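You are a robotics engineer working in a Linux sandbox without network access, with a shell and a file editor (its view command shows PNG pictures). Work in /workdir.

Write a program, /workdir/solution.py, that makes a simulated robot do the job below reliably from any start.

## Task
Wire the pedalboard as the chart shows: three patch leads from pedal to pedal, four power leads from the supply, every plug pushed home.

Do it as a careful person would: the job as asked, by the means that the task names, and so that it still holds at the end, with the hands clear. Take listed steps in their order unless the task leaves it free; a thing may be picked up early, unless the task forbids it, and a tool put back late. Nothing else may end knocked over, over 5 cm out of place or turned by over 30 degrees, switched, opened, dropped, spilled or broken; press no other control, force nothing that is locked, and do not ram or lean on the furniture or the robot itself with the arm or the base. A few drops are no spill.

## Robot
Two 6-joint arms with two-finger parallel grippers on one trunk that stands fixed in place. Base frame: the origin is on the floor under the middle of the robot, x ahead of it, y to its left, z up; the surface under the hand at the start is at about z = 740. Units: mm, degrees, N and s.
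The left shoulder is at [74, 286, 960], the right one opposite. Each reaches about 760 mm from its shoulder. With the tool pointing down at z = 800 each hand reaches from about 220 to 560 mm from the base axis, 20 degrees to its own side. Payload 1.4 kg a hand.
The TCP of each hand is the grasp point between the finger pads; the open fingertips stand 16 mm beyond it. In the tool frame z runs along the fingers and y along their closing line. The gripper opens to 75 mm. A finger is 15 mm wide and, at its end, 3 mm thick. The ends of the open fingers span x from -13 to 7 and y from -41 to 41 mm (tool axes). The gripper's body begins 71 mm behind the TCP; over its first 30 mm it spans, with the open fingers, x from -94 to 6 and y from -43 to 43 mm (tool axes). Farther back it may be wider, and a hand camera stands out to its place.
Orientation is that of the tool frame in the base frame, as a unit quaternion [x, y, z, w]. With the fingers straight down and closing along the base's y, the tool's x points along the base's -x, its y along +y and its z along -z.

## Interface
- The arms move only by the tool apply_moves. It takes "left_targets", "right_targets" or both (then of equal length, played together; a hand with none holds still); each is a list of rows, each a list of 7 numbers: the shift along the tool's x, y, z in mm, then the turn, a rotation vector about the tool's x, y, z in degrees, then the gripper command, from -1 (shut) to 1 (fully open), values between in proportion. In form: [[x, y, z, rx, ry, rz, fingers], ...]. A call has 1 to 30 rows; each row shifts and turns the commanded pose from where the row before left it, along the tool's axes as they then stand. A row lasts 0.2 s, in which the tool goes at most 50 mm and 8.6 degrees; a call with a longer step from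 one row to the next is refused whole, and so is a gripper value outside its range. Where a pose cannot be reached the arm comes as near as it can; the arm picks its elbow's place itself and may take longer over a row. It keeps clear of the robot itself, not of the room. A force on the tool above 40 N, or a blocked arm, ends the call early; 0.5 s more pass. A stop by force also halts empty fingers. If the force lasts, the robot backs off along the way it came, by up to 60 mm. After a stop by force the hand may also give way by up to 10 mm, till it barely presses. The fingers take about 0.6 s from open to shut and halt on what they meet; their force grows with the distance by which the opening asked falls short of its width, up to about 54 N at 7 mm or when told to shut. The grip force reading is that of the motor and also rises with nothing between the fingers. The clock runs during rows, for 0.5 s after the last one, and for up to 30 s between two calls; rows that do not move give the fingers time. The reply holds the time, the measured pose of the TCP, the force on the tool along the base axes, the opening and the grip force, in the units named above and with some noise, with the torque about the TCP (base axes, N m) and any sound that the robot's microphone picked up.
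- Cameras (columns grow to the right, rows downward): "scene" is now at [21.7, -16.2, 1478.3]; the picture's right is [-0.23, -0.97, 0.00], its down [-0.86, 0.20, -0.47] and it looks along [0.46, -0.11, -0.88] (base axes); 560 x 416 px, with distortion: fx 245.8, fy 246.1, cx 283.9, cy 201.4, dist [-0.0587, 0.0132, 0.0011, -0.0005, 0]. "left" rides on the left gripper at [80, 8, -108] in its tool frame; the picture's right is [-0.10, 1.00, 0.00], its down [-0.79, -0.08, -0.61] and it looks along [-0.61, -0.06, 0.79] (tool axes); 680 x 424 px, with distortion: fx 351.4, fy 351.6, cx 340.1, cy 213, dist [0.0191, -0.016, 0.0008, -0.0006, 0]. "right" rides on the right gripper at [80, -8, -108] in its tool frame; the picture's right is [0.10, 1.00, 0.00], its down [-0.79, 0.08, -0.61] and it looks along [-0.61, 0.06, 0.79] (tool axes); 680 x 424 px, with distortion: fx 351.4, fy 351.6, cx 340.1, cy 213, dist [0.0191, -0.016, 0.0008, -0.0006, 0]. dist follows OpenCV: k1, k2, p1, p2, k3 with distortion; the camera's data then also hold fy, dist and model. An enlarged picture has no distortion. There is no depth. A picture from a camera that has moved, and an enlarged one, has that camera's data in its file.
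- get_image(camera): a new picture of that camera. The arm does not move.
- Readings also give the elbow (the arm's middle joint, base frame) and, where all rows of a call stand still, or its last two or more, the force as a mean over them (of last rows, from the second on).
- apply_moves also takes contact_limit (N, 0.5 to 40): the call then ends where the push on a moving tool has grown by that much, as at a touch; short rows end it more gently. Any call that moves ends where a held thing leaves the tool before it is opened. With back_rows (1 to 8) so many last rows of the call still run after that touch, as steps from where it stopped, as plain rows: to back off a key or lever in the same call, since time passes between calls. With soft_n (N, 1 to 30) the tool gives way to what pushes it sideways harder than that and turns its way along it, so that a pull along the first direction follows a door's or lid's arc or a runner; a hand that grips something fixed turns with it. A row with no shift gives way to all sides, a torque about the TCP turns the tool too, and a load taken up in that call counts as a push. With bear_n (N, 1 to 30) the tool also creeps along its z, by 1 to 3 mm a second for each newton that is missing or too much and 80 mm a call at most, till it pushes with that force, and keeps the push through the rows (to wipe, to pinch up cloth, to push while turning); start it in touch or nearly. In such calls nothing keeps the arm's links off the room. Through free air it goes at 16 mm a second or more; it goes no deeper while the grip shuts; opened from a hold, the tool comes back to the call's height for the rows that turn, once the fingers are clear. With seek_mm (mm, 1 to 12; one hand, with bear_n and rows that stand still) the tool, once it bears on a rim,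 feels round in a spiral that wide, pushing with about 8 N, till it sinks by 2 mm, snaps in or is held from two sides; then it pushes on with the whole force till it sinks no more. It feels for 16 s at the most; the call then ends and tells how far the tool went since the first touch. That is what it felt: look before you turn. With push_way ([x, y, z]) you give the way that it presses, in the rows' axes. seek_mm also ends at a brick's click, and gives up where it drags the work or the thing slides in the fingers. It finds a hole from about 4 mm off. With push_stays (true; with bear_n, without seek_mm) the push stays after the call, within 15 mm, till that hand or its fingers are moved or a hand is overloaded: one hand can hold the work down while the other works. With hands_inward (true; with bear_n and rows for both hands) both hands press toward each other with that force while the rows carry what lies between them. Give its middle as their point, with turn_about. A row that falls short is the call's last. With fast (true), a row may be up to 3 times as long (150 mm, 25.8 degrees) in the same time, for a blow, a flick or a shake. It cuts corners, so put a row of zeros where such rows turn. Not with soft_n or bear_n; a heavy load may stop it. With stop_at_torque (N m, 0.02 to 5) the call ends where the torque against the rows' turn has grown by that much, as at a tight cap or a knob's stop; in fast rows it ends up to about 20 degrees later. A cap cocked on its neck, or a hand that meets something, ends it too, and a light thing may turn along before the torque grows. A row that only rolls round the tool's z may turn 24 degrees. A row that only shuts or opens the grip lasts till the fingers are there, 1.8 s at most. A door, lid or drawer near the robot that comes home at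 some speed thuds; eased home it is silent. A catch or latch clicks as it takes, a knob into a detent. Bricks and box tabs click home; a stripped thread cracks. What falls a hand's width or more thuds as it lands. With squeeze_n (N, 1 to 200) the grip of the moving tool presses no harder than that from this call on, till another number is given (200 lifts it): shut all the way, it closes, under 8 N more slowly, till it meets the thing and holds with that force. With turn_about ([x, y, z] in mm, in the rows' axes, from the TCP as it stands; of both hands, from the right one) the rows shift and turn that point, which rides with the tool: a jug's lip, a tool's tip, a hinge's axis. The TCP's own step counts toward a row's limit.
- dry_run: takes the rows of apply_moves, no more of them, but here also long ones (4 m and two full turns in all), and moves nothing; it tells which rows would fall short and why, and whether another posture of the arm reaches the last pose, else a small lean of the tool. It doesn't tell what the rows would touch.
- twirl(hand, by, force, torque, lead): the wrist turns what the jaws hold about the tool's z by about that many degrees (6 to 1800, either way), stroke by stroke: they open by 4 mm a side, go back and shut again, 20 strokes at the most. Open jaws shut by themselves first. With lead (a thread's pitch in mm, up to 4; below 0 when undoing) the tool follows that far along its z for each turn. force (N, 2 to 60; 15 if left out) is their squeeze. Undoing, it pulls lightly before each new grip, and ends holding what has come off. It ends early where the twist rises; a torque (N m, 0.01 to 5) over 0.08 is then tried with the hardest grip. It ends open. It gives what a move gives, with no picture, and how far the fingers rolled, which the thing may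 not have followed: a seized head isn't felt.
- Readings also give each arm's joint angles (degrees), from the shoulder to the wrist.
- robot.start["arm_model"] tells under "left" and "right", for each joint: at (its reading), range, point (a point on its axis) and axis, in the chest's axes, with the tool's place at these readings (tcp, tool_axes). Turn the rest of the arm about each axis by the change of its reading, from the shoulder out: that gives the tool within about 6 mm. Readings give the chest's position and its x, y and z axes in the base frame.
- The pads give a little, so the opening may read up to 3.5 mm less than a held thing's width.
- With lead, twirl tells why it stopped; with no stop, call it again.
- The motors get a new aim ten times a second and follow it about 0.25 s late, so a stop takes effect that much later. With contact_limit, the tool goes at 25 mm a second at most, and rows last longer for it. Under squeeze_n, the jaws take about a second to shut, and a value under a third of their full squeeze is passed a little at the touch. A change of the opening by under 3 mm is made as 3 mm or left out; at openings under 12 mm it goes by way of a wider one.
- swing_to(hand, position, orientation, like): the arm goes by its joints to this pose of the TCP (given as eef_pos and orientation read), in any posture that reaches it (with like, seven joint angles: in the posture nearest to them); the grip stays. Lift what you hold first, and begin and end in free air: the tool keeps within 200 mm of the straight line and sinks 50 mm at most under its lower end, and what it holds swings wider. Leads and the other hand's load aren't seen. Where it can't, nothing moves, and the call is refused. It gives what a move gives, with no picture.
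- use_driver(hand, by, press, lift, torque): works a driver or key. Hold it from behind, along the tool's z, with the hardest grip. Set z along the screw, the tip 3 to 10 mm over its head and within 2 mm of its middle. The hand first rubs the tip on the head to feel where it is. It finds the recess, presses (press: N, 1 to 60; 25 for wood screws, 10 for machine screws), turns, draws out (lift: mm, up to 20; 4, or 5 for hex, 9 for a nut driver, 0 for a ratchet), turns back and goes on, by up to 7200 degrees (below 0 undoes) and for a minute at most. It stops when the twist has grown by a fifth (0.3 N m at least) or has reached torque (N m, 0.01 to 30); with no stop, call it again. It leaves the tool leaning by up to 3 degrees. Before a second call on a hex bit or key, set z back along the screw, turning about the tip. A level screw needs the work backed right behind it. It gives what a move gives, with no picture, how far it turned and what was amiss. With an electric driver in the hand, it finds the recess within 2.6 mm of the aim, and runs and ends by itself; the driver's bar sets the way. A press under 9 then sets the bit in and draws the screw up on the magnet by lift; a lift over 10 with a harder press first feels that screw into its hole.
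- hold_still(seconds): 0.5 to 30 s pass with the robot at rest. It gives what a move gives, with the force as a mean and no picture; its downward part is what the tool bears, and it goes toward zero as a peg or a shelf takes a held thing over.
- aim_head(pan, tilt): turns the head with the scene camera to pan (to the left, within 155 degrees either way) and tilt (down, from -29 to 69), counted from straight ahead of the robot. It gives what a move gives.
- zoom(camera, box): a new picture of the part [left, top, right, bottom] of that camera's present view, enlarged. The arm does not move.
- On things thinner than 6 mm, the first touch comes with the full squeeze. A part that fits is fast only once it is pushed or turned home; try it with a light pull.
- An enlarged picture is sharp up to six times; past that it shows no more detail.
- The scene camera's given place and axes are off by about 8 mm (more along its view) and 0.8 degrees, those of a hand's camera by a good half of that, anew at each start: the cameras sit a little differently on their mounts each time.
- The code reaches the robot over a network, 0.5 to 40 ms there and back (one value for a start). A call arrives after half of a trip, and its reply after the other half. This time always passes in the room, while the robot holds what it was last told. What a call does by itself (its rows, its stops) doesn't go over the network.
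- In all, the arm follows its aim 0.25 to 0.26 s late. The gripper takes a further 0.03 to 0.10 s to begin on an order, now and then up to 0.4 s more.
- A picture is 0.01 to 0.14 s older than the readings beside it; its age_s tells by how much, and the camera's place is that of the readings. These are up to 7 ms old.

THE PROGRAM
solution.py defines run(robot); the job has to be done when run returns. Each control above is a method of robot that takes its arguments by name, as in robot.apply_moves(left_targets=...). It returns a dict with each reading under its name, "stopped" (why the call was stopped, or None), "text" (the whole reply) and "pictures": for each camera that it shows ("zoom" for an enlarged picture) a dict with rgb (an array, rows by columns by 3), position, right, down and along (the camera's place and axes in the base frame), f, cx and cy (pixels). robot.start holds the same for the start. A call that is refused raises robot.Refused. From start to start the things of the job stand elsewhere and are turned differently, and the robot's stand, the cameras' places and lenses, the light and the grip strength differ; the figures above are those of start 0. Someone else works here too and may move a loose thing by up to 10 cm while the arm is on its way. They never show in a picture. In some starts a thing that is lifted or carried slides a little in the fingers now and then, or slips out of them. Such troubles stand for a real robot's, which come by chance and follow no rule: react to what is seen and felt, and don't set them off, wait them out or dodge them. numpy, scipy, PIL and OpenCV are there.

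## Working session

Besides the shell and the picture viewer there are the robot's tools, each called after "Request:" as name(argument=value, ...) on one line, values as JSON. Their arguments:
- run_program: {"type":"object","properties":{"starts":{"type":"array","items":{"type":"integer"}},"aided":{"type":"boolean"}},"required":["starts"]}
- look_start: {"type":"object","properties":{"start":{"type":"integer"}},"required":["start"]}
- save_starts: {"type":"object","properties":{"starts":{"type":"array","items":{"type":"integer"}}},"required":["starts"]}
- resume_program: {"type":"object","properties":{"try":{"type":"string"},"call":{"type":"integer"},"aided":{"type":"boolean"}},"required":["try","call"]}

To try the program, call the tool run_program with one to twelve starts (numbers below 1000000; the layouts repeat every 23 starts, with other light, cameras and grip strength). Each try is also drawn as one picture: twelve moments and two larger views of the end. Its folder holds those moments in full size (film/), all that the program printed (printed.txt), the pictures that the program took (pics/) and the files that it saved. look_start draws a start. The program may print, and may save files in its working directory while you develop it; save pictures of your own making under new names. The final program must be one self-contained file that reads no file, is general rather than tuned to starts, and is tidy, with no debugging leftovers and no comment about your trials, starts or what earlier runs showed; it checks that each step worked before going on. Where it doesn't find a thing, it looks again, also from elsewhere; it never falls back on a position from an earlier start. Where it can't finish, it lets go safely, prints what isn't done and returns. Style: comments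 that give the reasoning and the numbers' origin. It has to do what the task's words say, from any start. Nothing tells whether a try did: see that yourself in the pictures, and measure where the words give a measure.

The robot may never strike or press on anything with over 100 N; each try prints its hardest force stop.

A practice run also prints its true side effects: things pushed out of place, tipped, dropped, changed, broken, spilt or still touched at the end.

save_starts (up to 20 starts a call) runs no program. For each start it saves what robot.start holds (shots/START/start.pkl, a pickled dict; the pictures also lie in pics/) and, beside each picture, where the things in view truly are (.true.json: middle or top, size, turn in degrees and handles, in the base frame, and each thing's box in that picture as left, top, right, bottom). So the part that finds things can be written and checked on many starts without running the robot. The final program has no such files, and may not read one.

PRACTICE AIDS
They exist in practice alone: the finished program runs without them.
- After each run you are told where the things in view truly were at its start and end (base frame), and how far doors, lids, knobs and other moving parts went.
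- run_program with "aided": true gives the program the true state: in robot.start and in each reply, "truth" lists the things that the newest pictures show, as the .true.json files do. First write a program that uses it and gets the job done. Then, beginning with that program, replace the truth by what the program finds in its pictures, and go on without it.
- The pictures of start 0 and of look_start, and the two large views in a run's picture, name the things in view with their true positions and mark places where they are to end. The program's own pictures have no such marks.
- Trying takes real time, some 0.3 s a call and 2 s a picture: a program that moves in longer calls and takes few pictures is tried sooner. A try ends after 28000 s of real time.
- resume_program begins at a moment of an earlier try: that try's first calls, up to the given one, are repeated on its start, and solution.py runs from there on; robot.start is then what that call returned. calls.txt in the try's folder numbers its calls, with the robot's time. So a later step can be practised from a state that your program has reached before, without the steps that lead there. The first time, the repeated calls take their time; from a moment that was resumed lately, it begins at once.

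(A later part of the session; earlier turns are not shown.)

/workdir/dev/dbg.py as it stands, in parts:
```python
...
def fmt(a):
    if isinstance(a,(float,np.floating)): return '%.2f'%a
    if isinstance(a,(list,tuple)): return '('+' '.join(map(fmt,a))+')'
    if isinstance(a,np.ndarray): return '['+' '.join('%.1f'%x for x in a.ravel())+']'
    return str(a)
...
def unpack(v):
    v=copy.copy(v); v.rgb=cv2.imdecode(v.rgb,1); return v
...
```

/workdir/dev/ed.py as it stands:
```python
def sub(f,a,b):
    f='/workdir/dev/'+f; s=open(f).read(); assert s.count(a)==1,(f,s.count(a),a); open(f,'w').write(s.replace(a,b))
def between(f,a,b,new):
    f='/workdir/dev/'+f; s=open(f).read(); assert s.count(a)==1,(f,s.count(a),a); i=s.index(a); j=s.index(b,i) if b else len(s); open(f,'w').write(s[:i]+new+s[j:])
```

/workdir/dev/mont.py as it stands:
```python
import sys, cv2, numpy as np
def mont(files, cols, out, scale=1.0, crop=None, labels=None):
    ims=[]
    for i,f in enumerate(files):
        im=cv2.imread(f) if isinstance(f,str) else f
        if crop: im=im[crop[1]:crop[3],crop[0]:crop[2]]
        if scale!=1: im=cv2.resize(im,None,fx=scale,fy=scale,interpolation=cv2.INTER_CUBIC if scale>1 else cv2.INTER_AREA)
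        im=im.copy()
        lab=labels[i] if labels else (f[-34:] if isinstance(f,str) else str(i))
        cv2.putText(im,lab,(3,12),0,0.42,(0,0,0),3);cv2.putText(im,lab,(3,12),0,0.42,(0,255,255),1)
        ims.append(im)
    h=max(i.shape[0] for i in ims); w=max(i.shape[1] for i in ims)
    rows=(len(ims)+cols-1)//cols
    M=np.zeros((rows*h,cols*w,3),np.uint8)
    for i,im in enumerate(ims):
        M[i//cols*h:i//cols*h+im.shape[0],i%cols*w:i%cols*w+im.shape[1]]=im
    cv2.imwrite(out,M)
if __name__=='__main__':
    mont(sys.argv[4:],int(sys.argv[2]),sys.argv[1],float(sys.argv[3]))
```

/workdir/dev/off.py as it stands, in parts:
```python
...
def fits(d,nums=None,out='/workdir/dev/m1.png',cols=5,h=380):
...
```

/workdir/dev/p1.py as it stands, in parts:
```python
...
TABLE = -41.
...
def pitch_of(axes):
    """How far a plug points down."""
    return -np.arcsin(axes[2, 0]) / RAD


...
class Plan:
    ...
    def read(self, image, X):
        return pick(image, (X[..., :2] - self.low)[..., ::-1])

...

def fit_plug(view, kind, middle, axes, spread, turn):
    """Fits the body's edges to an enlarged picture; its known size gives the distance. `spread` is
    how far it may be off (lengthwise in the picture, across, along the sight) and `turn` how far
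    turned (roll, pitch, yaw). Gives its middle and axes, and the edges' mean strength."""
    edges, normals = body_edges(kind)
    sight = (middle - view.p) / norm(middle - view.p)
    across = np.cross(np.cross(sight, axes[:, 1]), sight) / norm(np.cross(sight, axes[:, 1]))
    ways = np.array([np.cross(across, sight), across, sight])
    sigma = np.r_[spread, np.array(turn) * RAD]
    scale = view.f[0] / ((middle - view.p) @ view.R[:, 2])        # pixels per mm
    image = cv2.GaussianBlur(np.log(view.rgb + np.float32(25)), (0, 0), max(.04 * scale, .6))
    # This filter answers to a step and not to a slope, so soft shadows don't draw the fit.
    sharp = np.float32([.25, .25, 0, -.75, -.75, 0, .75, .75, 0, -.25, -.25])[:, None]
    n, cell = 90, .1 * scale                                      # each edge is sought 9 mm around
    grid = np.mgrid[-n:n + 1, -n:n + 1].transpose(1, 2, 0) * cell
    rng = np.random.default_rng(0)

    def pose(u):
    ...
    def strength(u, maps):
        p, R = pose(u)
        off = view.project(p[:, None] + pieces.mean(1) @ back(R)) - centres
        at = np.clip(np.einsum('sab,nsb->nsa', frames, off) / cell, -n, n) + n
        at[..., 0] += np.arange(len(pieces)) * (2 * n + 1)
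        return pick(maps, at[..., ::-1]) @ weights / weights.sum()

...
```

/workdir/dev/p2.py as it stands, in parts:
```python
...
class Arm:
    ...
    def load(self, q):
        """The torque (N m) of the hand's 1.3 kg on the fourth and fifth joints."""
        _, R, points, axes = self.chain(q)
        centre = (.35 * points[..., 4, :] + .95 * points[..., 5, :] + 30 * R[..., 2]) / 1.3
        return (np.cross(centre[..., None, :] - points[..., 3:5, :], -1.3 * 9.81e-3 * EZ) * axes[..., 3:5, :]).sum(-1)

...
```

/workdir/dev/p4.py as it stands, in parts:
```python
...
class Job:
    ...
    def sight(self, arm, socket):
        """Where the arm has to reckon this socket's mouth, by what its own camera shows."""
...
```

```bash
cd /workdir/runs; awk '/^== round 26 /,/^== round 27 /' 049_start57/log.txt | cut -c1-420 | grep -v '<d' | grep -v ' lead ';  awk '/^== round 29 /,/^== round 30 /' 049_start57/log.txt | cut -c1-520 | grep -v '<d' | tail -12; echo; awk '/^== round 8 /,/^== round 9 /' 049_start62/log.txt | cut -c1-420 | grep -v '<d' | grep -v ' lead '; echo;  awk '/^== round 11 /,/^== round 12 /' 049_start58/log.txt | cut -c1-520 | grep -v '<d' | grep -v ' lead '; echo;  awk '/^== round 5 /,/^== round 6 /' 049_start65/log.txt | cut -c1-520 | grep -v '<d' | grep -v ' lead '
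```

```text
== round 26 call 770 t 1173.20 real 2319.98
slid ([0.1 0.0 0.0] 0.01)
slid ([0.2 0.1 0.0] -0.01)
 step 17.64 black [-161.7 312.5] 171.64 left (180.00 0.00 30.00 0.00) [0.0 0.0] None ([-202.0 284.7 -23.8] -48.36)
    or 19.86 black [-161.7 312.5] 171.64 right (188.00 0.00 30.00 0.00) [0.0 0.0] None ([-202.0 297.7 -23.8] 39.64)
    or 22.79 black [-161.7 312.5] 171.64 right (0.00 0.00 -20.00 0.00) [0.0 0.0] None ([-171.5 282.0 -23.8] 171.64)
  look left 10 [0.5 -0.3 -0.3] [-0.2 0.0 0.1] res [0.2 -0.2 -0.2] 4
  near (([4.3 1.3] -8.68 0.93))
  hover [-2.0 1.1 -0.8] z -0.79 (-0.00 -0.22) [17.7 -0.5 -2.1] 2.07
     settle [-1.8 2.3 -6.5] [0.1 0.6 0.0]
     settle [0.4 0.7 0.1] [-0.1 0.2 -0.0]
     settle [0.4 0.7 -13.9] [-0.1 0.2 -0.0]
     settle [-0.0 -0.4 -0.9] [-0.0 0.3 -0.2]
  down [-0.1 0.4 -0.9] (-1.20 0.40 4.10)
  ! (stops so far: 1, the hardest at 40 N stopped in row 1 (left hand): the force on the tool passed its limit at 40 N (the readings are from after the stop); the commanded pose is now the measured one)
MISS stopped in row 1 (left hand): the force on the tool passed its limit at 40 N (the readings are from after the stop); the commanded pose is now the measured one
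== round 27 call 786 t 1192.80 real 2340.75
    F 1.50 [3.0 1.3 0.7] [0.2 0.5 -0.3]
    F 4.50 [5.6 1.5 0.3] [0.2 0.3 -0.1]
    F 7.50 [6.7 1.3 1.4] [0.4 0.1 -0.2]
  brace -48.00 50.00 55.00 0.00 give 1.02 apart 78.70 q [10.2 46.2 90.8 -2.7 52.8 -36.4] 1.08
  ! (heard: snap)
    F 10.50 [10.6 1.1 1.2] [0.6 0.1 0.4] [1.8 -0.8 7.6]
    F 10.50 [10.6 1.7 0.4] [1.3 0.7 0.1] [-0.5 -0.2 1.2]
    F 1.50 [10.6 2.0 0.2] [1.0 0.4 0.2] [1.9 -0.2 2.1]
  pushed 45.80 True 10.50 10.57
  ! (right hand out of reach, approached as far as the arm can: row 2 (row 2: the arm would meet the other arm; short by 15.0 mm and 0.0 degrees))
MISS the right arm fell short
== round 30 call 902 t 1355.20 real 2722.02

== round 8 call 289 t 461.50 real 772.15
slid ([0.5 -0.1 0.0] -0.00)
 step 21.60 blue [-234.5 104.9] 96.00 left TUG 96.00 (180.00 -25.00 30.00 0.00) [0.0 0.0] None ([-157.8 43.2 -20.6] -100.00)
    or 21.96 blue [-234.5 104.9] 96.00 left TUG 111.00 (180.00 -25.00 30.00 0.00) [0.0 0.0] None ([-160.4 28.4 -20.6] -100.00)
    or 22.00 blue [-234.5 104.9] 96.00 right TUG 111.00 (0.00 -25.00 30.00 0.00) [0.0 0.0] None ([-162.7 15.6 -20.6] 80.00)
  look left 8 [-0.1 0.2 0.2] [0.1 -0.0 -0.1] res [-0.1 0.1 0.2] 1
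  cable 0.00 -35.00 0.96
     settle [-2.0 0.9 -3.8] [-0.0 0.4 -0.2]
     settle [0.6 -0.0 3.6] [-0.3 0.1 0.1]
     settle [2.0 -1.3 3.2] [-0.4 -0.6 0.2]
     settle [-1.4 0.8 -14.1] [0.0 0.4 -0.1]
     settle [-0.3 1.2 -2.4] [0.2 -0.1 -0.0]
  down [1.3 -0.4 -2.3] (-0.40 1.10 6.30)
  ! (stops so far: 1, the hardest at 40 N stopped in row 1 (left hand): the force on the tool passed its limit at 40 N (the readings are from after the stop); the commanded pose is now the measured one)
MISS stopped in row 1 (left hand): the force on the tool passed its limit at 40 N (the readings are from after the stop); the commanded pose is now the measured one
== round 9 call 306 t 485.50 real 793.74

== round 11 call 402 t 625.90 real 1138.89
slid ([0.2 -0.0 0.0] -0.00)
 step 0.82 black [-146.7 201.2] 52.03 left (0.00 0.00 30.00 0.00) [0.0 0.0] DRIVE 9V 
  look left 8 [0.0 -0.1 0.2] [0.0 -0.1 0.0] res [0.1 -0.1 0.2] 1
  near (([0.6 1.6] 0.97 1.10))
  hover [-0.0 -0.1 0.2] z 0.16 (-0.00 -0.55) [-17.1 -0.5 -0.1] 2.16
     settle [-3.1 1.0 -5.9] [0.2 0.1 0.1]
  ! (left hand out of reach, approached as far as the arm can: row 2 (row 2: the arm would meet the robot's body; short by 4.0 mm and 0.0 degrees))
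MISS the left arm fell short
== round 12 call 417 t 642.90 real 1154.99

== round 5 call 172 t 282.00 real 471.40
slid ([0.2 0.0 0.0] 0.01)
 step 7.71 orange [-183.7 162.0] -148.60 left (180.00 0.00 20.00 0.00) [0.0 0.0] None ([-154.5 97.4 -23.8] 65.00)
    or 7.89 orange [-183.7 162.0] -148.60 right (188.00 0.00 30.00 0.00) [0.0 0.0] None ([-153.0 98.4 -23.8] 73.00)
  look left 9 [0.2 0.1 0.3] [-0.0 -0.1 0.0] res [0.1 0.1 0.2] 1
  near (([-0.3 -0.7] -1.75 1.11))
  hover [0.9 -0.1 1.8] z 1.85 (-0.00 7.52) [4.8 7.5 -1.0] 2.00
  hover [-4.4 -0.5 1.7] z 1.66 (-0.00 7.05) [5.2 7.0 -1.0] 1.94
     settle [-1.2 -0.8 -6.8] [0.3 0.2 -0.3]
  ! (left hand out of reach, approached as far as the arm can: row 1 (row 1: the arm would meet the robot's body; short by 8.0 mm and 0.0 degrees))
MISS the left arm fell short
== round 6 call 188 t 300.70 real 489.57
```

View /workdir/runs/049_start57/film.png

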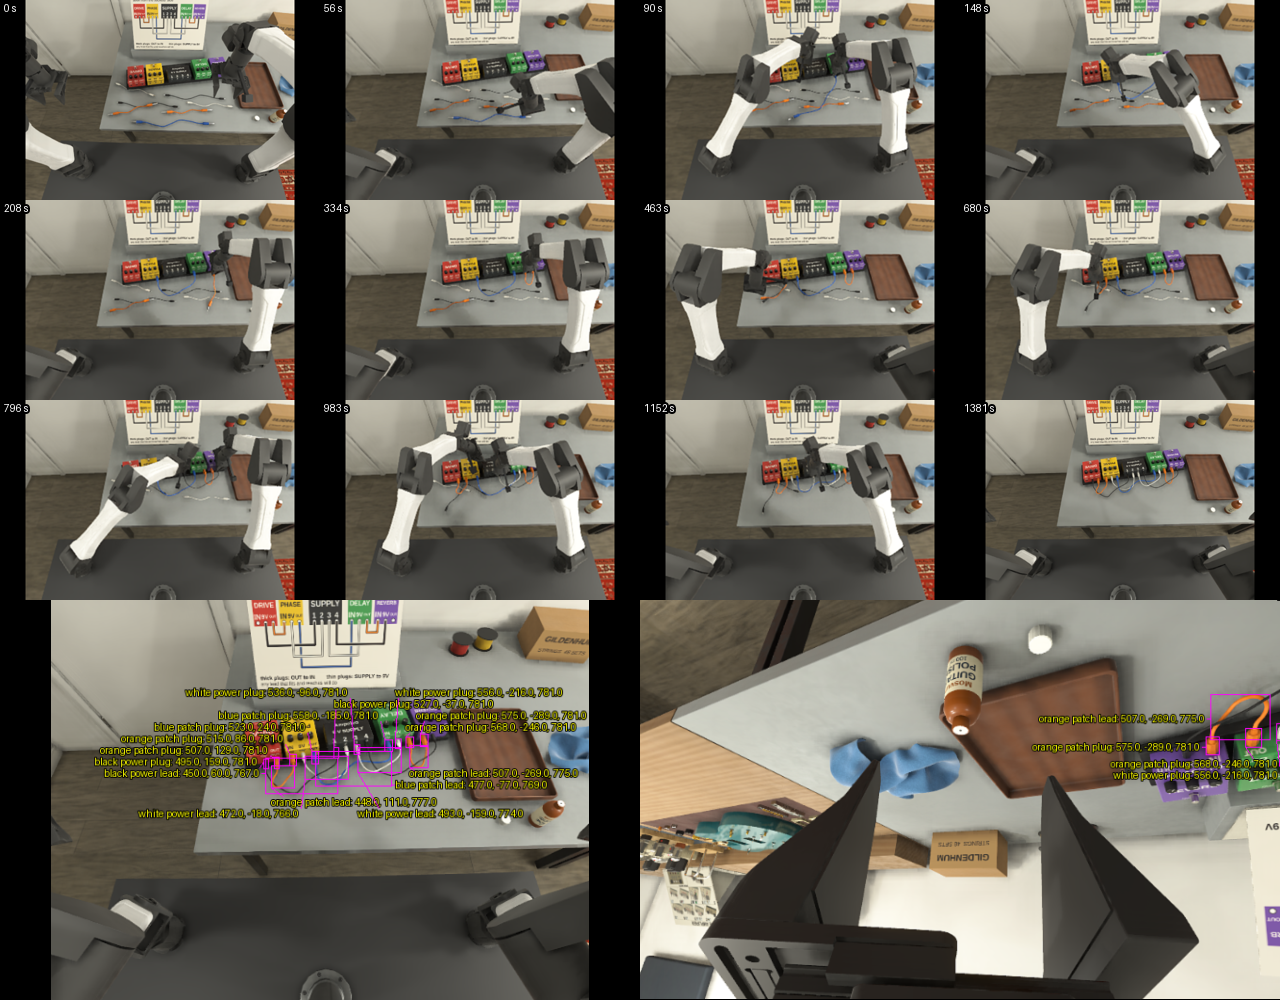

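```bash
cd /workdir/dev; cat pl.py; cat hv.py; cat off.py; python pl.py 049s57:8,14,16,26; ls ../runs/049_start57/pics | sed -n 1,10p; sed -n 275,295p ../runs/049_start57/calls.txt | cut -c1-200
```

```text
import sys,cv2; from mont import mont
ims=[];labs=[]
for a in sys.argv[1:]:
    run,rs=a.split(':')
    for r in rs.split(','):
        im=cv2.imread('/workdir/runs/%s/plan%02d.png'%(run.replace('s','_start') if 'start' not in run else run,int(r)))
        if im is not None: ims.append(im[40:390,50:790]); labs.append(run+' r'+r)
mont(ims,3 if len(ims)>6 else 2,'m1.png',0.88 if len(ims)>6 else 1.2,labels=labs)
from off import *
import json,re
def wide_of(run,n):
    """the wide hand picture before fit n, in the room"""
    d=f'/workdir/runs/{run}/'; a=pickle.load(open(d+'d%03d_fit.pkl'%n,'rb')); v=dbg.unpack(a[0])
    zs=sorted(glob.glob(d+'pics/*_zoom.png'))
    for z in zs:
        j=json.load(open(z[:-3]+'json'))
        if abs(j['f']-v.f[0])<1e-6 and abs(j['cx']-v.centre[0])<1e-6: break
    else: raise Exception('no zoom')
    k=int(os.path.basename(z).split('_')[0])
    while True:
        k-=1; g=glob.glob(d+'pics/%03d_left.png'%k)+glob.glob(d+'pics/%03d_right.png'%k)
        if g: break
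    jw=json.load(open(g[0][:-3]+'json')); jw['rgb']=cv2.imread(g[0])[...,::-1].copy(); j['rgb']=v.rgb
    w=View({'pictures':{'a':jw}}); z0=View({'pictures':{'a':j}})
    return w.at(v.p,v.R@z0.R.T@w.R),v,a[1:]
CASES=[('047_start25',13,51),('047_start25',15,57),('047_start25',17,63),('047_start25',23,96),('047_start30',19,74),('047_start35',9,42),('047_start35',11,50),('047_start35',15,70),('047_start43',18,81),('047_start43',20,87),('047_start34',24,105),('047_start39',28,94)]
if __name__=='__main__':
    ims=[];labs=[]
    for run,r,n in CASES:
        w,v,a=wide_of(run,n); c=w.project(a[1]).astype(int)
        im=w.rgb[max(c[1]-70,0):c[1]+60,c[0]-65:c[0]+65,::-1]; ims.append(cv2.resize(np.uint8(255*(im/255.)**.7),(300,300),interpolation=cv2.INTER_CUBIC)); labs.append(f'{run[9:]} r{r}')
        h=pickle.load(open(f'/workdir/runs/{run}/d%03d_fit.pkl'%(n+1),'rb')); hv=dbg.unpack(h[0]); im=draw(hv,h[1],h[6],h[7],np.uint8(255*(hv.rgb[...,::-1]/255.)**.7)); ims.append(cv2.resize(im,(300,300),interpolation=cv2.INTER_AREA)); labs.append('hold %.2f'%h[8])
    mont(ims,6,'m1.png',labels=labs)
import sys,os; os.environ['OMP_NUM_THREADS']=os.environ['OPENBLAS_NUM_THREADS']='1'
sys.path.insert(0,'/workdir/dev')
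import pickle,glob,time,numpy as np,cv2,dbg,main
from main import *
from mont import mont
class Fake:
    Refused=Exception
    def __init__(s,n): s.start=pickle.load(open(f'/workdir/shots/{n}/start.pkl','rb'))
def oldview(v):
    w=View.__new__(View); w.rgb,w.size,w.f,w.centre,w.dist,w.p,w.R=v.rgb,v.size,v.f,v.c,v.dist,v.p,v.R; return w
def oldjob(n):
    b,wide,vs,_=pickle.load(open(glob.glob(f'/workdir/runs/02[01]_start{n}/scene.pkl')[0],'rb'))
    job=Job(Fake(n)); job.board.origin,job.board.axes=b; job.head=oldview(wide); it=iter([oldview(v) for v in vs]*3)
    job.scene=lambda X:next(it)
    return job
def draw(view,kind,p,R,im=None,col=(0,255,0)):
    ends,faces=body_edges(kind); im=view.rgb[...,::-1].copy() if im is None else im
    seen=(np.einsum('ei,efi->ef',(view.p-p)@R-ends[:,0],faces)>0).any(-1)
    for a,b in view.project(p+ends@R.T)[seen]:
        for t in np.linspace(0,1,max(2,int(np.linalg.norm(a-b)/7))):
            x,y=np.round(a+t*(b-a)).astype(int)
            if 0<=x<im.shape[1] and 0<=y<im.shape[0]: im[y:y+2,x:x+2]=col
    return im
def fits(d,nums=None,out='/workdir/dev/m1.png',cols=5,h=380):
    ims=[];labs=[]
    for f in sorted(glob.glob(f'/workdir/runs/{d}*/d*_fit.pkl')):
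        n=int(os.path.basename(f)[1:4])
        if nums and n not in nums: continue
        v,kind,m,A,sp,tu,p,R,s=pickle.load(open(f,'rb'))[:9]; v=dbg.unpack(v)
        im=v.rgb[...,::-1].copy()
        if kind.width<11: im=np.uint8(255*(im/255.)**.7)
        im=draw(v,kind,p,R,im); k=h/max(im.shape[:2]); ims.append(cv2.resize(im,None,fx=k,fy=k,interpolation=cv2.INTER_AREA)); labs.append('%d %.2f'%(n,s))
    mont(ims,cols,out,labels=labs)
def state(run,rnd):
    """job, views of the survey of this round"""
    d=f'/workdir/runs/{run}/'; L=open(d+'log.txt').read().split('== round ')
    blk=[b for b in L if b.startswith(f'{rnd} ')][0]; call=int(blk.split()[2])
    import re
    n=[int(x) for x in re.findall(r'<d(\d+)>',blk) if os.path.exists(d+'d%s_survey.pkl'%x)][0]
    job,_=pickle.load(open(d+'ck%03d.pkl'%call,'rb')); vs,seated,leads=pickle.load(open(d+'d%03d_survey.pkl'%n,'rb'))[:3]
    fresh=Job(Fake(int(run.split('start')[1])%23))
    for k,v in fresh.__dict__.items(): job.__dict__.setdefault(k,v)
    return job,[dbg.unpack(v) for v in vs]
def plan_at(run,rnd):
    job,vs=state(run,rnd); t=time.time(); plan,leads=job.survey(vs); t1=time.time()
    P=Planner(job,vs[0],plan,leads); st=P.steps(); print('##',run,rnd,round(t1-t,1),round(time.time()-t1,1))
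    if st: dbg.step(job,st)
    return job,P,st
000_left.json
000_left.png
000_right.json
000_right.png
000_scene.json
000_scene.png
005_scene.json
005_scene.png
006_zoom.json
006_zoom.png
275 428.4 s apply_moves
276 428.4 s zoom
277 428.5 s zoom
278 435.9 s apply_moves
279 435.9 s get_image
280 436.0 s zoom
281 436.3 s zoom
282 437.5 s apply_moves
283 438.7 s apply_moves
284 439.6 s apply_moves
285 440.5 s apply_moves
286 441.9 s apply_moves
287 442.8 s apply_moves
288 443.9 s apply_moves
289 445.2 s apply_moves
290 450.8 s apply_moves
291 452.1 s apply_moves
292 452.8 s apply_moves
293 453.8 s apply_moves
294 453.8 s zoom
295 453.8 s zoom
```

View /workdir/dev/m1.png

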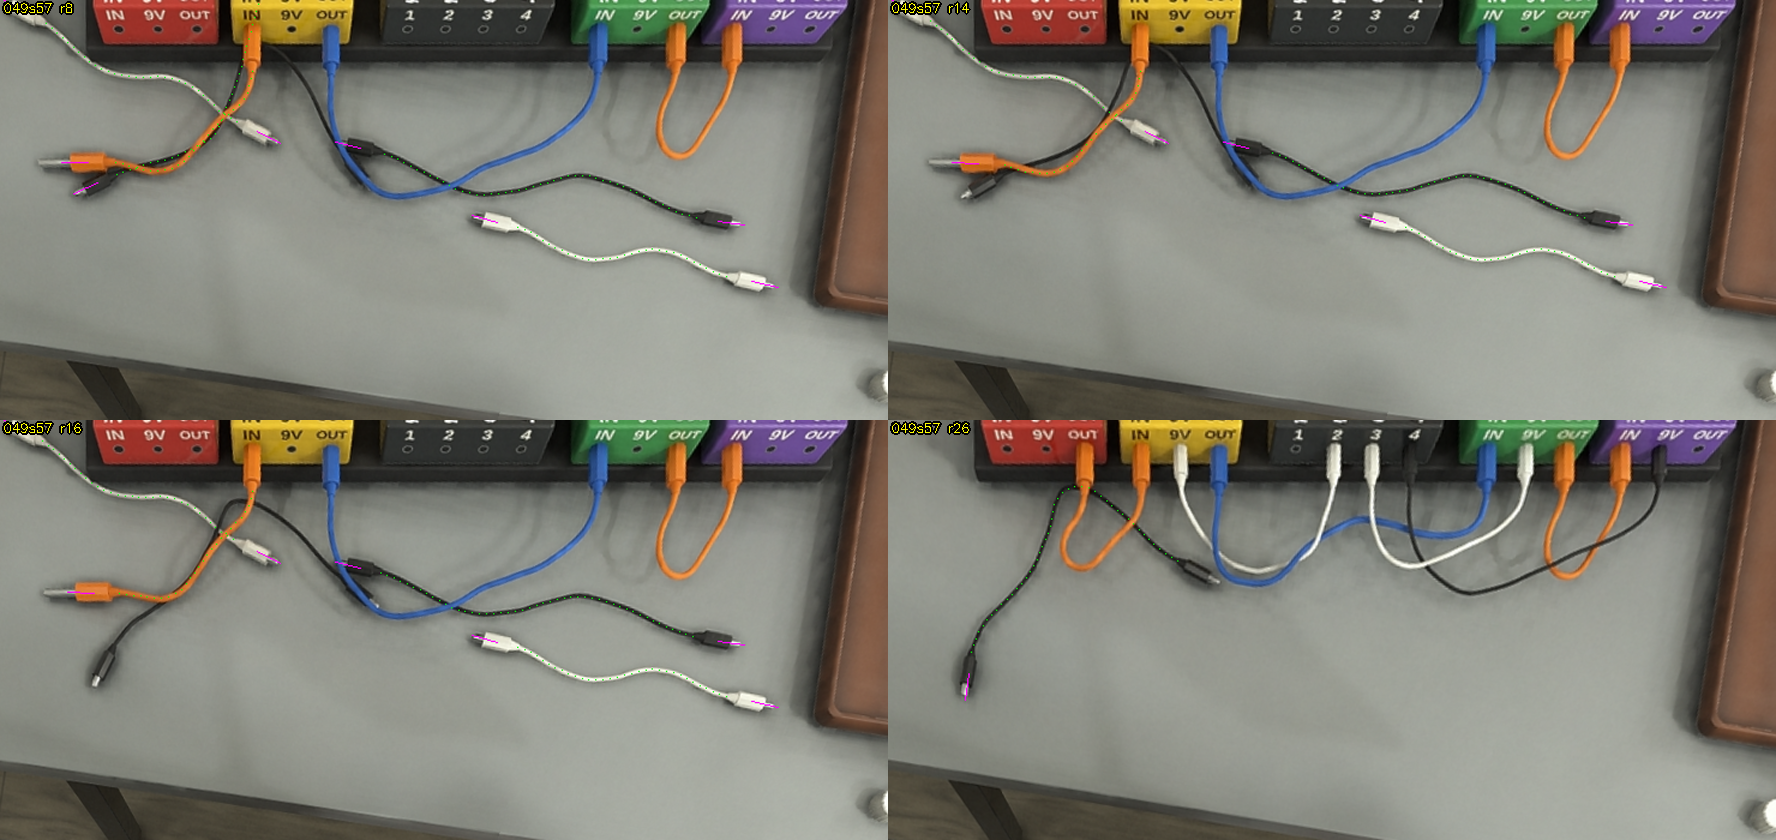

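```bash
cd /workdir/dev; cat mont.py; ls ../runs/049_start57/pics | grep -E '^(279|280|281|296|297|298|41[0-2]|40[5-9])'; python - <<'E'
import cv2,glob,numpy as np
from mont import mont
ims=[];labs=[]
for f in sorted(glob.glob('/workdir/runs/049_start57/pics/*.png')):
    n=int(f.split('/')[-1][:3])
    if 278<=n<=283 and 'scene' not in f:
        im=cv2.imread(f); k=420/im.shape[0]; ims.append(cv2.resize(im,None,fx=k,fy=k)); labs.append(f.split('/')[-1])
print(labs)
mont(ims,3,'m2.png',labels=labs)
E
```

```text
import sys, cv2, numpy as np
def mont(files, cols, out, scale=1.0, crop=None, labels=None):
    ims=[]
    for i,f in enumerate(files):
        im=cv2.imread(f) if isinstance(f,str) else f
        if crop: im=im[crop[1]:crop[3],crop[0]:crop[2]]
        if scale!=1: im=cv2.resize(im,None,fx=scale,fy=scale,interpolation=cv2.INTER_CUBIC if scale>1 else cv2.INTER_AREA)
        im=im.copy()
        lab=labels[i] if labels else (f[-34:] if isinstance(f,str) else str(i))
        cv2.putText(im,lab,(3,12),0,0.42,(0,0,0),3);cv2.putText(im,lab,(3,12),0,0.42,(0,255,255),1)
        ims.append(im)
    h=max(i.shape[0] for i in ims); w=max(i.shape[1] for i in ims)
    rows=(len(ims)+cols-1)//cols
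    M=np.zeros((rows*h,cols*w,3),np.uint8)
    for i,im in enumerate(ims):
        M[i//cols*h:i//cols*h+im.shape[0],i%cols*w:i%cols*w+im.shape[1]]=im
    cv2.imwrite(out,M)
if __name__=='__main__':
    mont(sys.argv[4:],int(sys.argv[2]),sys.argv[1],float(sys.argv[3]))
296_left.json
296_left.png
297_zoom.json
297_zoom.png
298_zoom.json
298_zoom.png
410_zoom.json
410_zoom.png
411_zoom.json
411_zoom.png
[]Traceback (most recent call last):
  File "<stdin>", line 9, in <module>
  File "/workdir/dev/mont.py", line 12, in mont
    h=max(i.shape[0] for i in ims); w=max(i.shape[1] for i in ims)
ValueError: max() iterable argument is empty
```

```bash
cd /workdir/runs; for s in 37 32 62; do echo == $s; grep -B1 -E '^  seat' 049_start$s/log.txt | tail -48 | awk '/<d/{d=$1} /seat/{print d,$0}' | awk '{g=$0; sub(/^[^]]*\] \[/,"",g); split(g,a," "); if (a[1]<-1.2) print}'; done; awk '/^== round 20 /,/^== round 22 /' 049_start37/log.txt | cut -c1-200; echo; awk '/^== round 9 /,/^== round 12 /' 049_start41/log.txt | cut -c1-220 | grep -v ' lead \| or ' | head -60
```

```text
== 37
<d013>   seat DELAY IN [-10.1 -0.1 -0.2] [-10.4 -0.1 0.0] [1.1 0.5 0.1] 2.52
<d092>   seat supply 1 [-1.2 0.2 -0.9] [-2.4 0.4 0.0] [15.9 -1.8 -0.3] 2.03
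<d102>   seat supply 1 [-1.7 0.3 -0.6] [-2.4 0.3 0.0] [15.9 -1.6 -0.6] 1.86
<d103>   seat supply 1 [-0.8 0.7 -1.0] [-2.1 0.7 0.0] [0.9 -2.6 0.2] 2.06
== 32
<d012>   seat DELAY IN [-9.3 -1.7 -0.2] [-9.5 -1.7 0.0] [0.2 -0.1 -0.0] 2.37
<d093>   seat DELAY OUT [-1.8 0.2 -0.2] [-2.0 0.1 0.0] [-3.4 0.8 -0.3] 2.46
== 62
<d041>   seat PHASE OUT [-9.3 0.5 0.3] [-9.0 0.4 0.0] [-16.9 0.7 -0.6] 2.18
<d091>   seat DELAY OUT [-1.4 0.7 -0.4] [-1.9 0.5 0.0] [-3.4 0.5 -0.4] 2.52
<d092>   seat REVERB 9V [-0.3 0.2 -0.8] [-1.3 0.3 0.0] [0.5 -0.7 -0.4] 2.26
== round 20 call 748 t 1133.90 real 2222.82
slid ([0.7 0.1 0.0] -0.04)
  look left 17 [-0.2 -0.2 -0.0] [0.0 0.0 0.1] res [-0.2 -0.2 -0.0] 1
  target [0.3 -0.1 0.1]
   <d102>
  seat supply 1 [-1.7 0.3 -0.6] [-2.4 0.3 0.0] [15.9 -1.6 -0.6] 1.86
     settle [-1.7 1.9 -10.7] [-0.1 0.2 -0.2]
     settle [1.7 1.5 0.6] [0.1 -0.1 0.2]
     settle [1.0 -0.5 -0.3] [-0.2 -0.5 -0.1]
     settle [1.0 -0.5 -14.3] [-0.2 -0.5 -0.1]
     settle [-3.4 0.7 -3.8] [0.1 0.4 -0.1]
  down [1.3 -0.7 2.3] (0.00 0.00 1.00)
  grip 9.30 [-1.7 0.6 -2.4]
  brace -48.00 50.00 55.00 0.00 give 1.25 apart 78.34 q [32.3 51.7 83.3 -11.9 79.0 -6.3] 1.33
    F 10.50 [8.7 1.2 -0.8] [0.4 0.2 0.4] [-3.8 -0.9 0.9]
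    F 13.00 [9.4 1.2 -0.8] [0.4 0.4 0.1] [-2.1 0.4 1.7]
    F 15.50 [9.6 1.3 -0.8] [0.6 0.6 -0.1] [-4.6 -0.2 1.0]
    F 18.00 [9.7 1.7 -1.0] [0.7 0.9 0.0] [-4.6 0.0 1.2]
    F 1.50 [9.7 1.9 -1.2] [0.7 0.3 0.1] [-0.6 2.5 5.3]
  pushed 45.44 False 18.10 9.71
    F 0 [9.1 -0.5 0.3] [-0.2 -2.4 -0.1] [-0.5 2.4 5.2]
    F 0 [9.4 0.0 -0.7] [0.4 -0.4 -0.0] [-0.5 2.4 5.2]
== round 21 call 772 t 1182.60 real 2346.43
slid ([0.7 0.1 0.0] -0.04)
  look left 17 [-0.3 -0.4 -0.1] [-0.0 0.0 0.1] res [-0.3 -0.4 -0.1] 2
  target [0.4 0.2 0.2]
   <d103>
  seat supply 1 [-0.8 0.7 -1.0] [-2.1 0.7 0.0] [0.9 -2.6 0.2] 2.06
== round 22 call 778 t 1191.30 real 2355.12

== round 9 call 369 t 573.50 real 1095.07
slid ([0.4 -0.1 0.0] 0.02)
   <d044>
 step 0.02 white [-181.1 -40.3] 118.65 right (0.00 0.00 30.00 0.00) [0.0 0.0] supply 3 
  no marks right 0
  near (([-5.5 4.6] -0.31 1.09))
   <d045>
   <d046>
  hover [-5.5 1.3 6.2] z 6.25 (-0.00 4.68) [2.5 4.7 0.2] 1.66
   <d047>
  hover [-8.4 -1.0 6.2] z 6.22 (-0.00 -0.03) [18.7 0.0 0.5] 1.42
   <d048>
  hover [-9.2 -1.1 1.1] z 7.87 (18.00 6.99) [11.5 -10.1 8.2] 1.72
   <d049>
  hover [1.9 -1.6 -2.0] z 6.28 (34.00 36.12) [-5.4 2.4 12.0] 1.50
     settle [-2.1 -2.1 -5.3] [0.2 0.3 -0.0]
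     settle [-0.8 -0.5 1.6] [0.0 -0.2 -0.1]
     settle [-0.8 -0.5 -12.4] [0.0 -0.2 -0.1]
     settle [2.5 1.9 2.5] [0.3 -0.6 -0.1]
  down [0.1 5.3 -0.7] (-0.10 -0.90 -0.20)
  grip 0.00 [0.1 -5.1 0.6]
MISS the fingers closed at 0.0 mm, not on the plug alone
== round 10 call 390 t 602.70 real 1123.35
slid ([0.4 -0.1 0.0] 0.02)
   <d050>
 step 4.01 white [-181.1 -40.3] 118.62 right (0.00 0.00 30.00 0.00) [0.0 0.0] supply 3 
  no marks right 0
  near (([-5.6 4.7] -0.29 1.09))
   <d051>
   <d052>
  hover [-5.6 1.5 6.3] z 6.31 (-0.00 4.43) [1.3 4.4 0.0] 1.68
   <d053>
  hover [-9.0 -1.2 6.4] z 6.35 (-0.00 4.61) [1.3 4.6 0.1] 1.62
   <d054>
  hover [-8.0 -0.5 0.4] z 6.90 (18.00 5.89) [5.6 -11.7 7.4] 1.67
   <d055>
  hover [2.9 -1.3 -2.2] z 5.55 (34.00 36.25) [-3.8 2.7 11.4] 1.22
     settle [-1.0 0.6 -6.4] [0.5 0.1 -0.0]
     settle [-2.0 0.9 -0.9] [0.1 -0.0 0.1]
     settle [-0.6 1.5 1.1] [-0.0 -0.0 0.1]
     settle [-0.6 1.5 -12.9] [-0.0 -0.0 0.1]
     settle [1.5 0.5 1.2] [0.0 -0.0 -0.0]
  down [-0.4 -0.0 0.1] (-0.60 0.10 0.30)
  grip 0.00 [0.3 -2.1 0.9]
MISS the fingers closed at 0.0 mm, not on the plug alone
== round 11 call 409 t 629.50 real 1155.26
slid ([0.4 -0.1 0.0] 0.02)
   <d056>
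 step 8.00 white [-183.7 -37.6] 123.08 right (0.00 0.00 30.00 0.00) [0.0 0.0] supply 3 
  no marks right 0
  near (([-5.7 4.3] -0.04 1.17))
   <d057>
   <d058>
  hover [2.4 2.0 -0.1] z -0.06 (-0.00 -0.28) [-12.0 -0.4 1.1] 2.11
   <d059>
  hover [-0.8 -0.5 0.1] z 0.06 (-0.00 0.00) [-12.0 -0.1 1.1] 2.13
     settle [-4.2 0.5 -5.9] [0.4 0.2 0.4]
     settle [1.2 2.3 3.1] [0.2 -0.4 -0.1]
     settle [-0.7 -1.5 1.2] [-0.0 0.0 -0.4]
     settle [-1.5 -0.7 -13.5] [-0.0 -0.0 0.0]
```

```bash
cd /workdir/runs; awk '/^== round 16 /,/^== round 19 /' 049_start58/log.txt | cut -c1-220 | grep -v ' lead \| or \|settle' | head -44; cd ../dev; python pl.py 049s41:9,11 049s58:16,18 049s62:6,9 049s37:14,16
```

```text
== round 16 call 587 t 899.70 real 1723.81
slid ([0.1 0.0 0.0] -0.03)
   <d071>
 step 0.03 white [-171.2 25.8] -114.23 left (0.00 0.00 30.00 0.00) [0.0 0.0] supply 2 
  no marks left 0
  near (([-3.5 -6.1] 1.51 1.16))
   <d072>
   <d073>
  hover [-8.6 0.6 6.3] z 6.29 (-0.00 6.52) [-0.1 6.5 1.4] 1.54
   <d074>
  hover [-9.2 1.0 1.0] z 7.83 (18.00 8.27) [-1.7 -9.7 -2.1] 1.52
   <d075>
  hover [-0.3 1.9 -2.4] z 7.17 (34.00 35.59) [2.1 1.7 -5.1] 1.52
  down [-0.2 -0.5 -0.8] (-0.60 0.80 -0.10)
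  grip 0.00 [-0.3 1.6 1.3]
MISS the fingers closed at 0.0 mm, not on the plug alone
== round 17 call 608 t 929.00 real 1757.01
slid ([0.1 0.0 0.0] -0.03)
   <d076>
 step 4.01 white [-171.4 22.6] -118.90 left (0.00 0.00 30.00 0.00) [0.0 0.0] supply 2 
  no marks left 0
  near (([-4.7 -6.9] 1.81 1.18))
   <d077>
   <d078>
  hover [-4.8 -0.3 6.8] z 6.83 (-0.00 8.03) [-4.1 8.0 2.1] 1.50
   <d079>
  hover [-9.9 0.5 7.1] z 7.15 (-0.00 8.17) [-2.2 8.1 1.9] 1.67
   <d080>
  hover [-7.8 0.6 1.2] z 7.54 (18.00 8.76) [-4.0 -9.2 -1.8] 1.57
   <d081>
  hover [-1.3 1.5 -2.0] z 8.06 (34.00 35.33) [1.2 1.4 -5.3] 1.60
  down [1.4 -2.9 -0.1] (-1.20 -0.60 0.70)
  grip 0.00 [-2.3 3.2 0.2]
MISS the fingers closed at 0.0 mm, not on the plug alone
== round 18 call 626 t 954.10 real 1784.84
slid ([0.1 0.0 0.0] -0.03)
   <d082>
 step 8.03 white [-169.7 19.3] -118.58 left (0.00 0.00 30.00 0.00) [0.0 0.0] supply 2 
  no marks left 0
  near (([-4.4 -5.5] 1.95 1.15))
   <d083>
   <d084>
  hover [-1.2 0.5 0.9] z 0.90 (-0.00 6.07) [10.2 6.2 1.2] 2.12
  down [-0.1 -1.5 -0.0] (-1.00 0.30 0.40)
```

```bash
cd /workdir/dev; python - <<'E'
from off import *
fits('049_start41',[46,47,48,49,52,58],out='/workdir/dev/a.png',cols=6,h=300)
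fits('049_start58',[73,74,75,78,79,84],out='/workdir/dev/b.png',cols=6,h=300)
fits('049_start37',[91,92,93,102,103],out='/workdir/dev/c.png',cols=6,h=300)
ims=[cv2.imread(f'/workdir/dev/{x}.png') for x in 'abc']; mont(ims,1,'m2.png',labels=['','',''])
E
```

```text
(no output)
```

View /workdir/dev/m2.png

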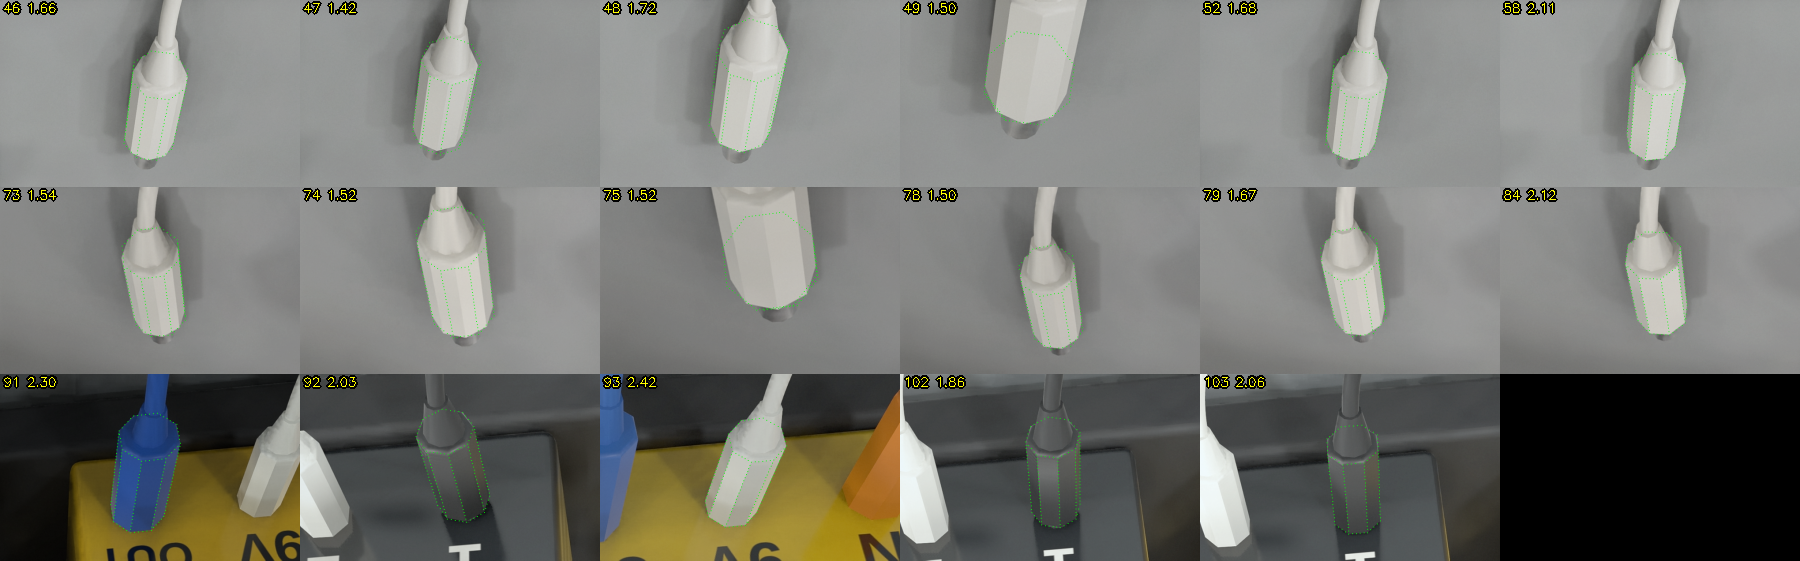

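```bash
cd /workdir/dev; cp p1.py p1.049; cp p2.py p2.049; cp p3.py p3.049; cp p4.py p4.049; python - <<'E'
from ed import *
sub('p1.py','''def fit_plug(view, kind, middle, axes, spread, turn):
    """Fits the body's edges to an enlarged picture; its known size gives the distance. `spread` is
    how far it may be off (lengthwise in the picture, across, along the sight) and `turn` how far
    turned (roll, pitch, yaw). Gives its middle and axes, and the edges' mean strength."""''',
'''def fit_plug(view, kind, middle, axes, spread, turn, level=False):
    """Fits the body's edges to an enlarged picture; its known size gives the distance. `spread` is
    how far it may be off (lengthwise in the picture, across, along the sight), with `level` at its
    given height; `turn` is how far it may be turned (roll, pitch, yaw). Gives its middle and axes,
    and the edges' mean strength."""''')
sub('p1.py','''    ways = np.array([np.cross(across, sight), across, sight])
''','''    ways = np.array([np.cross(across, sight), across, sight])
    ways[:2] -= level * np.outer(ways[:2, 2] / sight[2], sight)
''')
E
./build.sh "dbg.STOP=40"; cat > t17.py <<'E'
from off import *
import re
# first hover fit of each round: free fit against the level one
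out=[]
for run in sys.argv[1:]:
    d=f'/workdir/runs/{run}/'; L=open(d+'log.txt').read().split('== round ')[1:]
    for blk in L:
        m=re.findall(r'<d(\d+)>\n  hover .*? z (\S+) \((\S+) (\S+)\).* (\S+)\n',blk)
        if not m: continue
        old=max(m,key=lambda x:float(x[4])-.012*max(float(x[3]),0))
        best=None
        for n,z,p0,p1,s in m:
            if abs(float(p0))>1: continue
            v,kind,mid,A,sp,tu,p,R,s0=pickle.load(open(d+'d%s_fit.pkl'%n,'rb'))[:9]; v=dbg.unpack(v)
            p2,R2,s2=fit_plug(v,kind,mid,A,(3,1.5,.8),(12,3,5),True)
            if best is None or s2>best[0]: best=s2,p2,R2,kind
        if not best: continue
        po=pickle.load(open(d+'d%s_fit.pkl'%old[0],'rb'))[6]
        h=re.search(r'  hold (\[.*?\]) (\[.*?\])',blk); miss=re.search(r'MISS (.{25})',blk)
        s2,p2,R2,kind=best
        print(run[9:],blk.split()[0],kind.width,'old %s z %s pitch %s'%(old[4],old[1],old[3]),'new %.2f z %.1f pitch %.1f'%(s2,p2[2]-TABLE-kind.width/2,pitch_of(R2)),'d',dbg.fmt((p2-po)@R2),h and h[1],miss[1] if miss else '',flush=True)
E
(python t17.py 049_start41 049_start58 049_start57 049_start31 049_start32 049_start37 > a.txt &  python t17.py 049_start38 049_start40 049_start44 049_start48 049_start62 049_start65 > b.txt; wait); cat a.txt b.txt | awk '{d=$11-$5; if (d>.12||d<-.12 || $5<1.8) print}'; cat a.txt b.txt | wc -l
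```

```text
41 9 10.3 old 1.72 z 7.87 pitch 6.99 new 1.73 z 0.1 pitch 0.3 d [9.4 -2.2 -7.5] None the fingers closed at 0.0
41 10 10.3 old 1.68 z 6.31 pitch 4.43 new 1.83 z 0.0 pitch 0.3 d [7.7 -1.9 -6.0] None the fingers closed at 0.0
41 13 10.3 old 1.74 z -0.00 pitch 2.76 new 1.79 z 0.1 pitch 2.3 d [-0.2 0.0 0.1] [2.1 1.4 -0.5] 
58 1 13.0 old 1.73 z 1.88 pitch -0.02 new 1.68 z 0.7 pitch -0.5 d [1.7 -0.3 -1.2] [-0.5 -0.8 2.1] 
58 6 13.0 old 2.28 z 2.83 pitch 8.33 new 2.11 z 1.1 pitch 7.6 d [2.4 0.5 -1.4] [-0.8 -1.4 -0.1] 
58 9 13.0 old 1.13 z 2.95 pitch 6.58 new 1.63 z 0.1 pitch 6.8 d [3.8 -0.9 -2.2] [0.5 0.7 0.6] 
58 16 10.3 old 1.54 z 6.29 pitch 6.52 new 2.09 z 0.3 pitch 3.2 d [7.9 -2.4 -5.0] None the fingers closed at 0.0
58 17 10.3 old 1.67 z 7.15 pitch 8.17 new 2.09 z 0.4 pitch 4.1 d [8.9 -2.2 -5.8] None the fingers closed at 0.0
58 21 10.3 old 1.96 z 1.05 pitch 0.68 new 2.09 z -0.1 pitch -0.0 d [1.2 -0.2 -1.1] [-0.8 -1.2 0.4] 
57 9 13.0 old 1.71 z 1.55 pitch 6.98 new 1.69 z 0.5 pitch 6.3 d [1.1 0.2 -0.9] None a finger came down on som
57 15 13.0 old 2.43 z 2.34 pitch 7.26 new 2.22 z 0.6 pitch 7.0 d [-1.6 0.4 -1.9] None 
57 16 13.0 old 1.27 z 9.63 pitch 14.02 new 1.65 z -0.3 pitch 6.8 d [10.1 -3.5 -8.0] [7.3 0.4 -0.1] 
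31 9 10.3 old 1.74 z -0.14 pitch 0.35 new 1.76 z 0.1 pitch 0.2 d [-0.3 0.2 0.2] [3.5 -0.4 -0.5] 
32 8 13.0 old 1.95 z 2.54 pitch 8.76 new 1.69 z -0.1 pitch 6.5 d [3.3 0.6 -2.2] [0.5 -0.4 0.2] 
32 11 10.3 old 1.70 z 0.11 pitch 0.05 new 1.70 z 0.1 pitch 0.0 d [-0.0 -0.0 0.0] [-1.4 1.5 0.7] 
32 15 10.3 old 2.22 z 2.62 pitch 15.75 new 2.08 z 0.9 pitch 15.0 d [2.3 -0.2 -1.2] [-2.1 -0.3 -0.2] 
32 16 10.3 old 1.93 z -2.66 pitch -2.07 new 2.10 z -0.3 pitch -1.2 d [-2.9 0.3 2.4] [2.1 -0.2 -0.7] 
37 5 13.0 old 2.22 z 1.84 pitch 7.46 new 2.09 z 1.0 pitch 7.4 d [-0.8 0.0 -1.0] None 
37 6 13.0 old 1.78 z 2.03 pitch 8.05 new 1.63 z 0.5 pitch 6.4 d [1.5 0.4 -1.3] [0.3 -0.1 0.4] 
37 16 10.3 old 2.17 z 4.49 pitch 19.63 new 1.59 z 0.0 pitch 17.2 d [6.0 0.5 -2.8] [3.0 0.7 -0.5] 
38 2 13.0 old 1.62 z 0.46 pitch -0.71 new 1.62 z 0.2 pitch -0.8 d [0.4 0.1 -0.3] None 
38 3 13.0 old 1.98 z 3.65 pitch 10.63 new 1.75 z 0.5 pitch 7.1 d [3.0 0.6 -2.7] [1.5 -0.5 -0.9] 
38 9 13.0 old 1.22 z 4.67 pitch 7.00 new 1.26 z 0.2 pitch 2.4 d [4.3 0.7 -4.3] [0.4 -0.0 -0.2] 
38 10 10.3 old 2.63 z -3.10 pitch -2.08 new 2.47 z -0.4 pitch -1.2 d [-3.4 -0.0 2.8] [1.1 2.2 -0.2] 
40 6 13.0 old 2.32 z 2.26 pitch 7.24 new 2.17 z 1.2 pitch 7.0 d [-0.9 -0.1 -1.1] None 
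40 17 10.3 old 1.94 z 0.86 pitch 3.04 new 1.72 z 0.1 pitch 2.7 d [0.9 0.2 -0.7] [3.5 -0.3 -1.1] 
44 1 13.0 old 2.20 z -2.01 pitch -0.48 new 2.07 z -0.2 pitch 0.7 d [-1.7 0.2 1.8] [2.0 -0.0 -1.9] 
44 5 13.0 old 2.03 z 2.35 pitch 9.30 new 1.85 z 0.3 pitch 8.7 d [2.2 -0.4 -1.7] [-1.5 -0.2 2.1] 
44 7 13.0 old 2.20 z 2.58 pitch 7.12 new 2.06 z 0.9 pitch 7.2 d [-1.5 -0.2 -1.8] None 
44 15 10.3 old 2.34 z -2.59 pitch -2.23 new 2.21 z -0.6 pitch -1.2 d [-2.4 0.1 2.1] [2.1 0.3 -1.1] 
48 2 13.0 old 2.31 z 2.09 pitch 8.08 new 2.13 z 0.2 pitch 7.1 d [2.9 1.0 -1.4] [-3.0 -1.2 0.5] 
48 4 13.0 old 2.41 z 3.29 pitch 6.74 new 2.27 z 1.1 pitch 6.6 d [-0.0 0.3 -2.2] None 
48 5 13.0 old 1.93 z 5.71 pitch 8.27 new 1.59 z 0.5 pitch 3.7 d [6.7 2.1 -4.5] [1.4 -0.5 1.4] 
48 6 13.0 old 1.71 z -0.49 pitch 0.85 new 1.73 z -0.2 pitch 1.3 d [-0.4 -0.1 0.3] [2.3 0.7 -0.4] 
48 17 10.3 old 2.47 z -1.81 pitch -1.81 new 2.32 z -0.9 pitch -1.4 d [-1.0 -0.1 0.9] None 
62 10 13.0 old 1.03 z 7.25 pitch 3.89 new 1.37 z 0.3 pitch -1.4 d [7.8 3.0 -6.6] [-1.5 0.1 0.8] 
62 16 10.3 old 1.84 z 1.35 pitch 1.57 new 2.04 z -0.2 pitch 0.0 d [1.7 -0.3 -1.5] [-1.0 0.9 0.8] 
65 6 13.0 old 2.10 z 3.47 pitch 7.46 new 1.83 z 0.7 pitch 8.1 d [-2.6 -0.9 -3.1] None 
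65 16 10.3 old 1.58 z -0.24 pitch -1.51 new 1.60 z -0.2 pitch -1.4 d [-0.1 0.0 0.1] None its cable has caught on s
65 18 10.3 old 2.53 z -2.10 pitch -1.13 new 2.37 z -0.8 pitch -0.6 d [-1.4 0.1 1.3] [0.8 -0.1 -0.3] 
209
```

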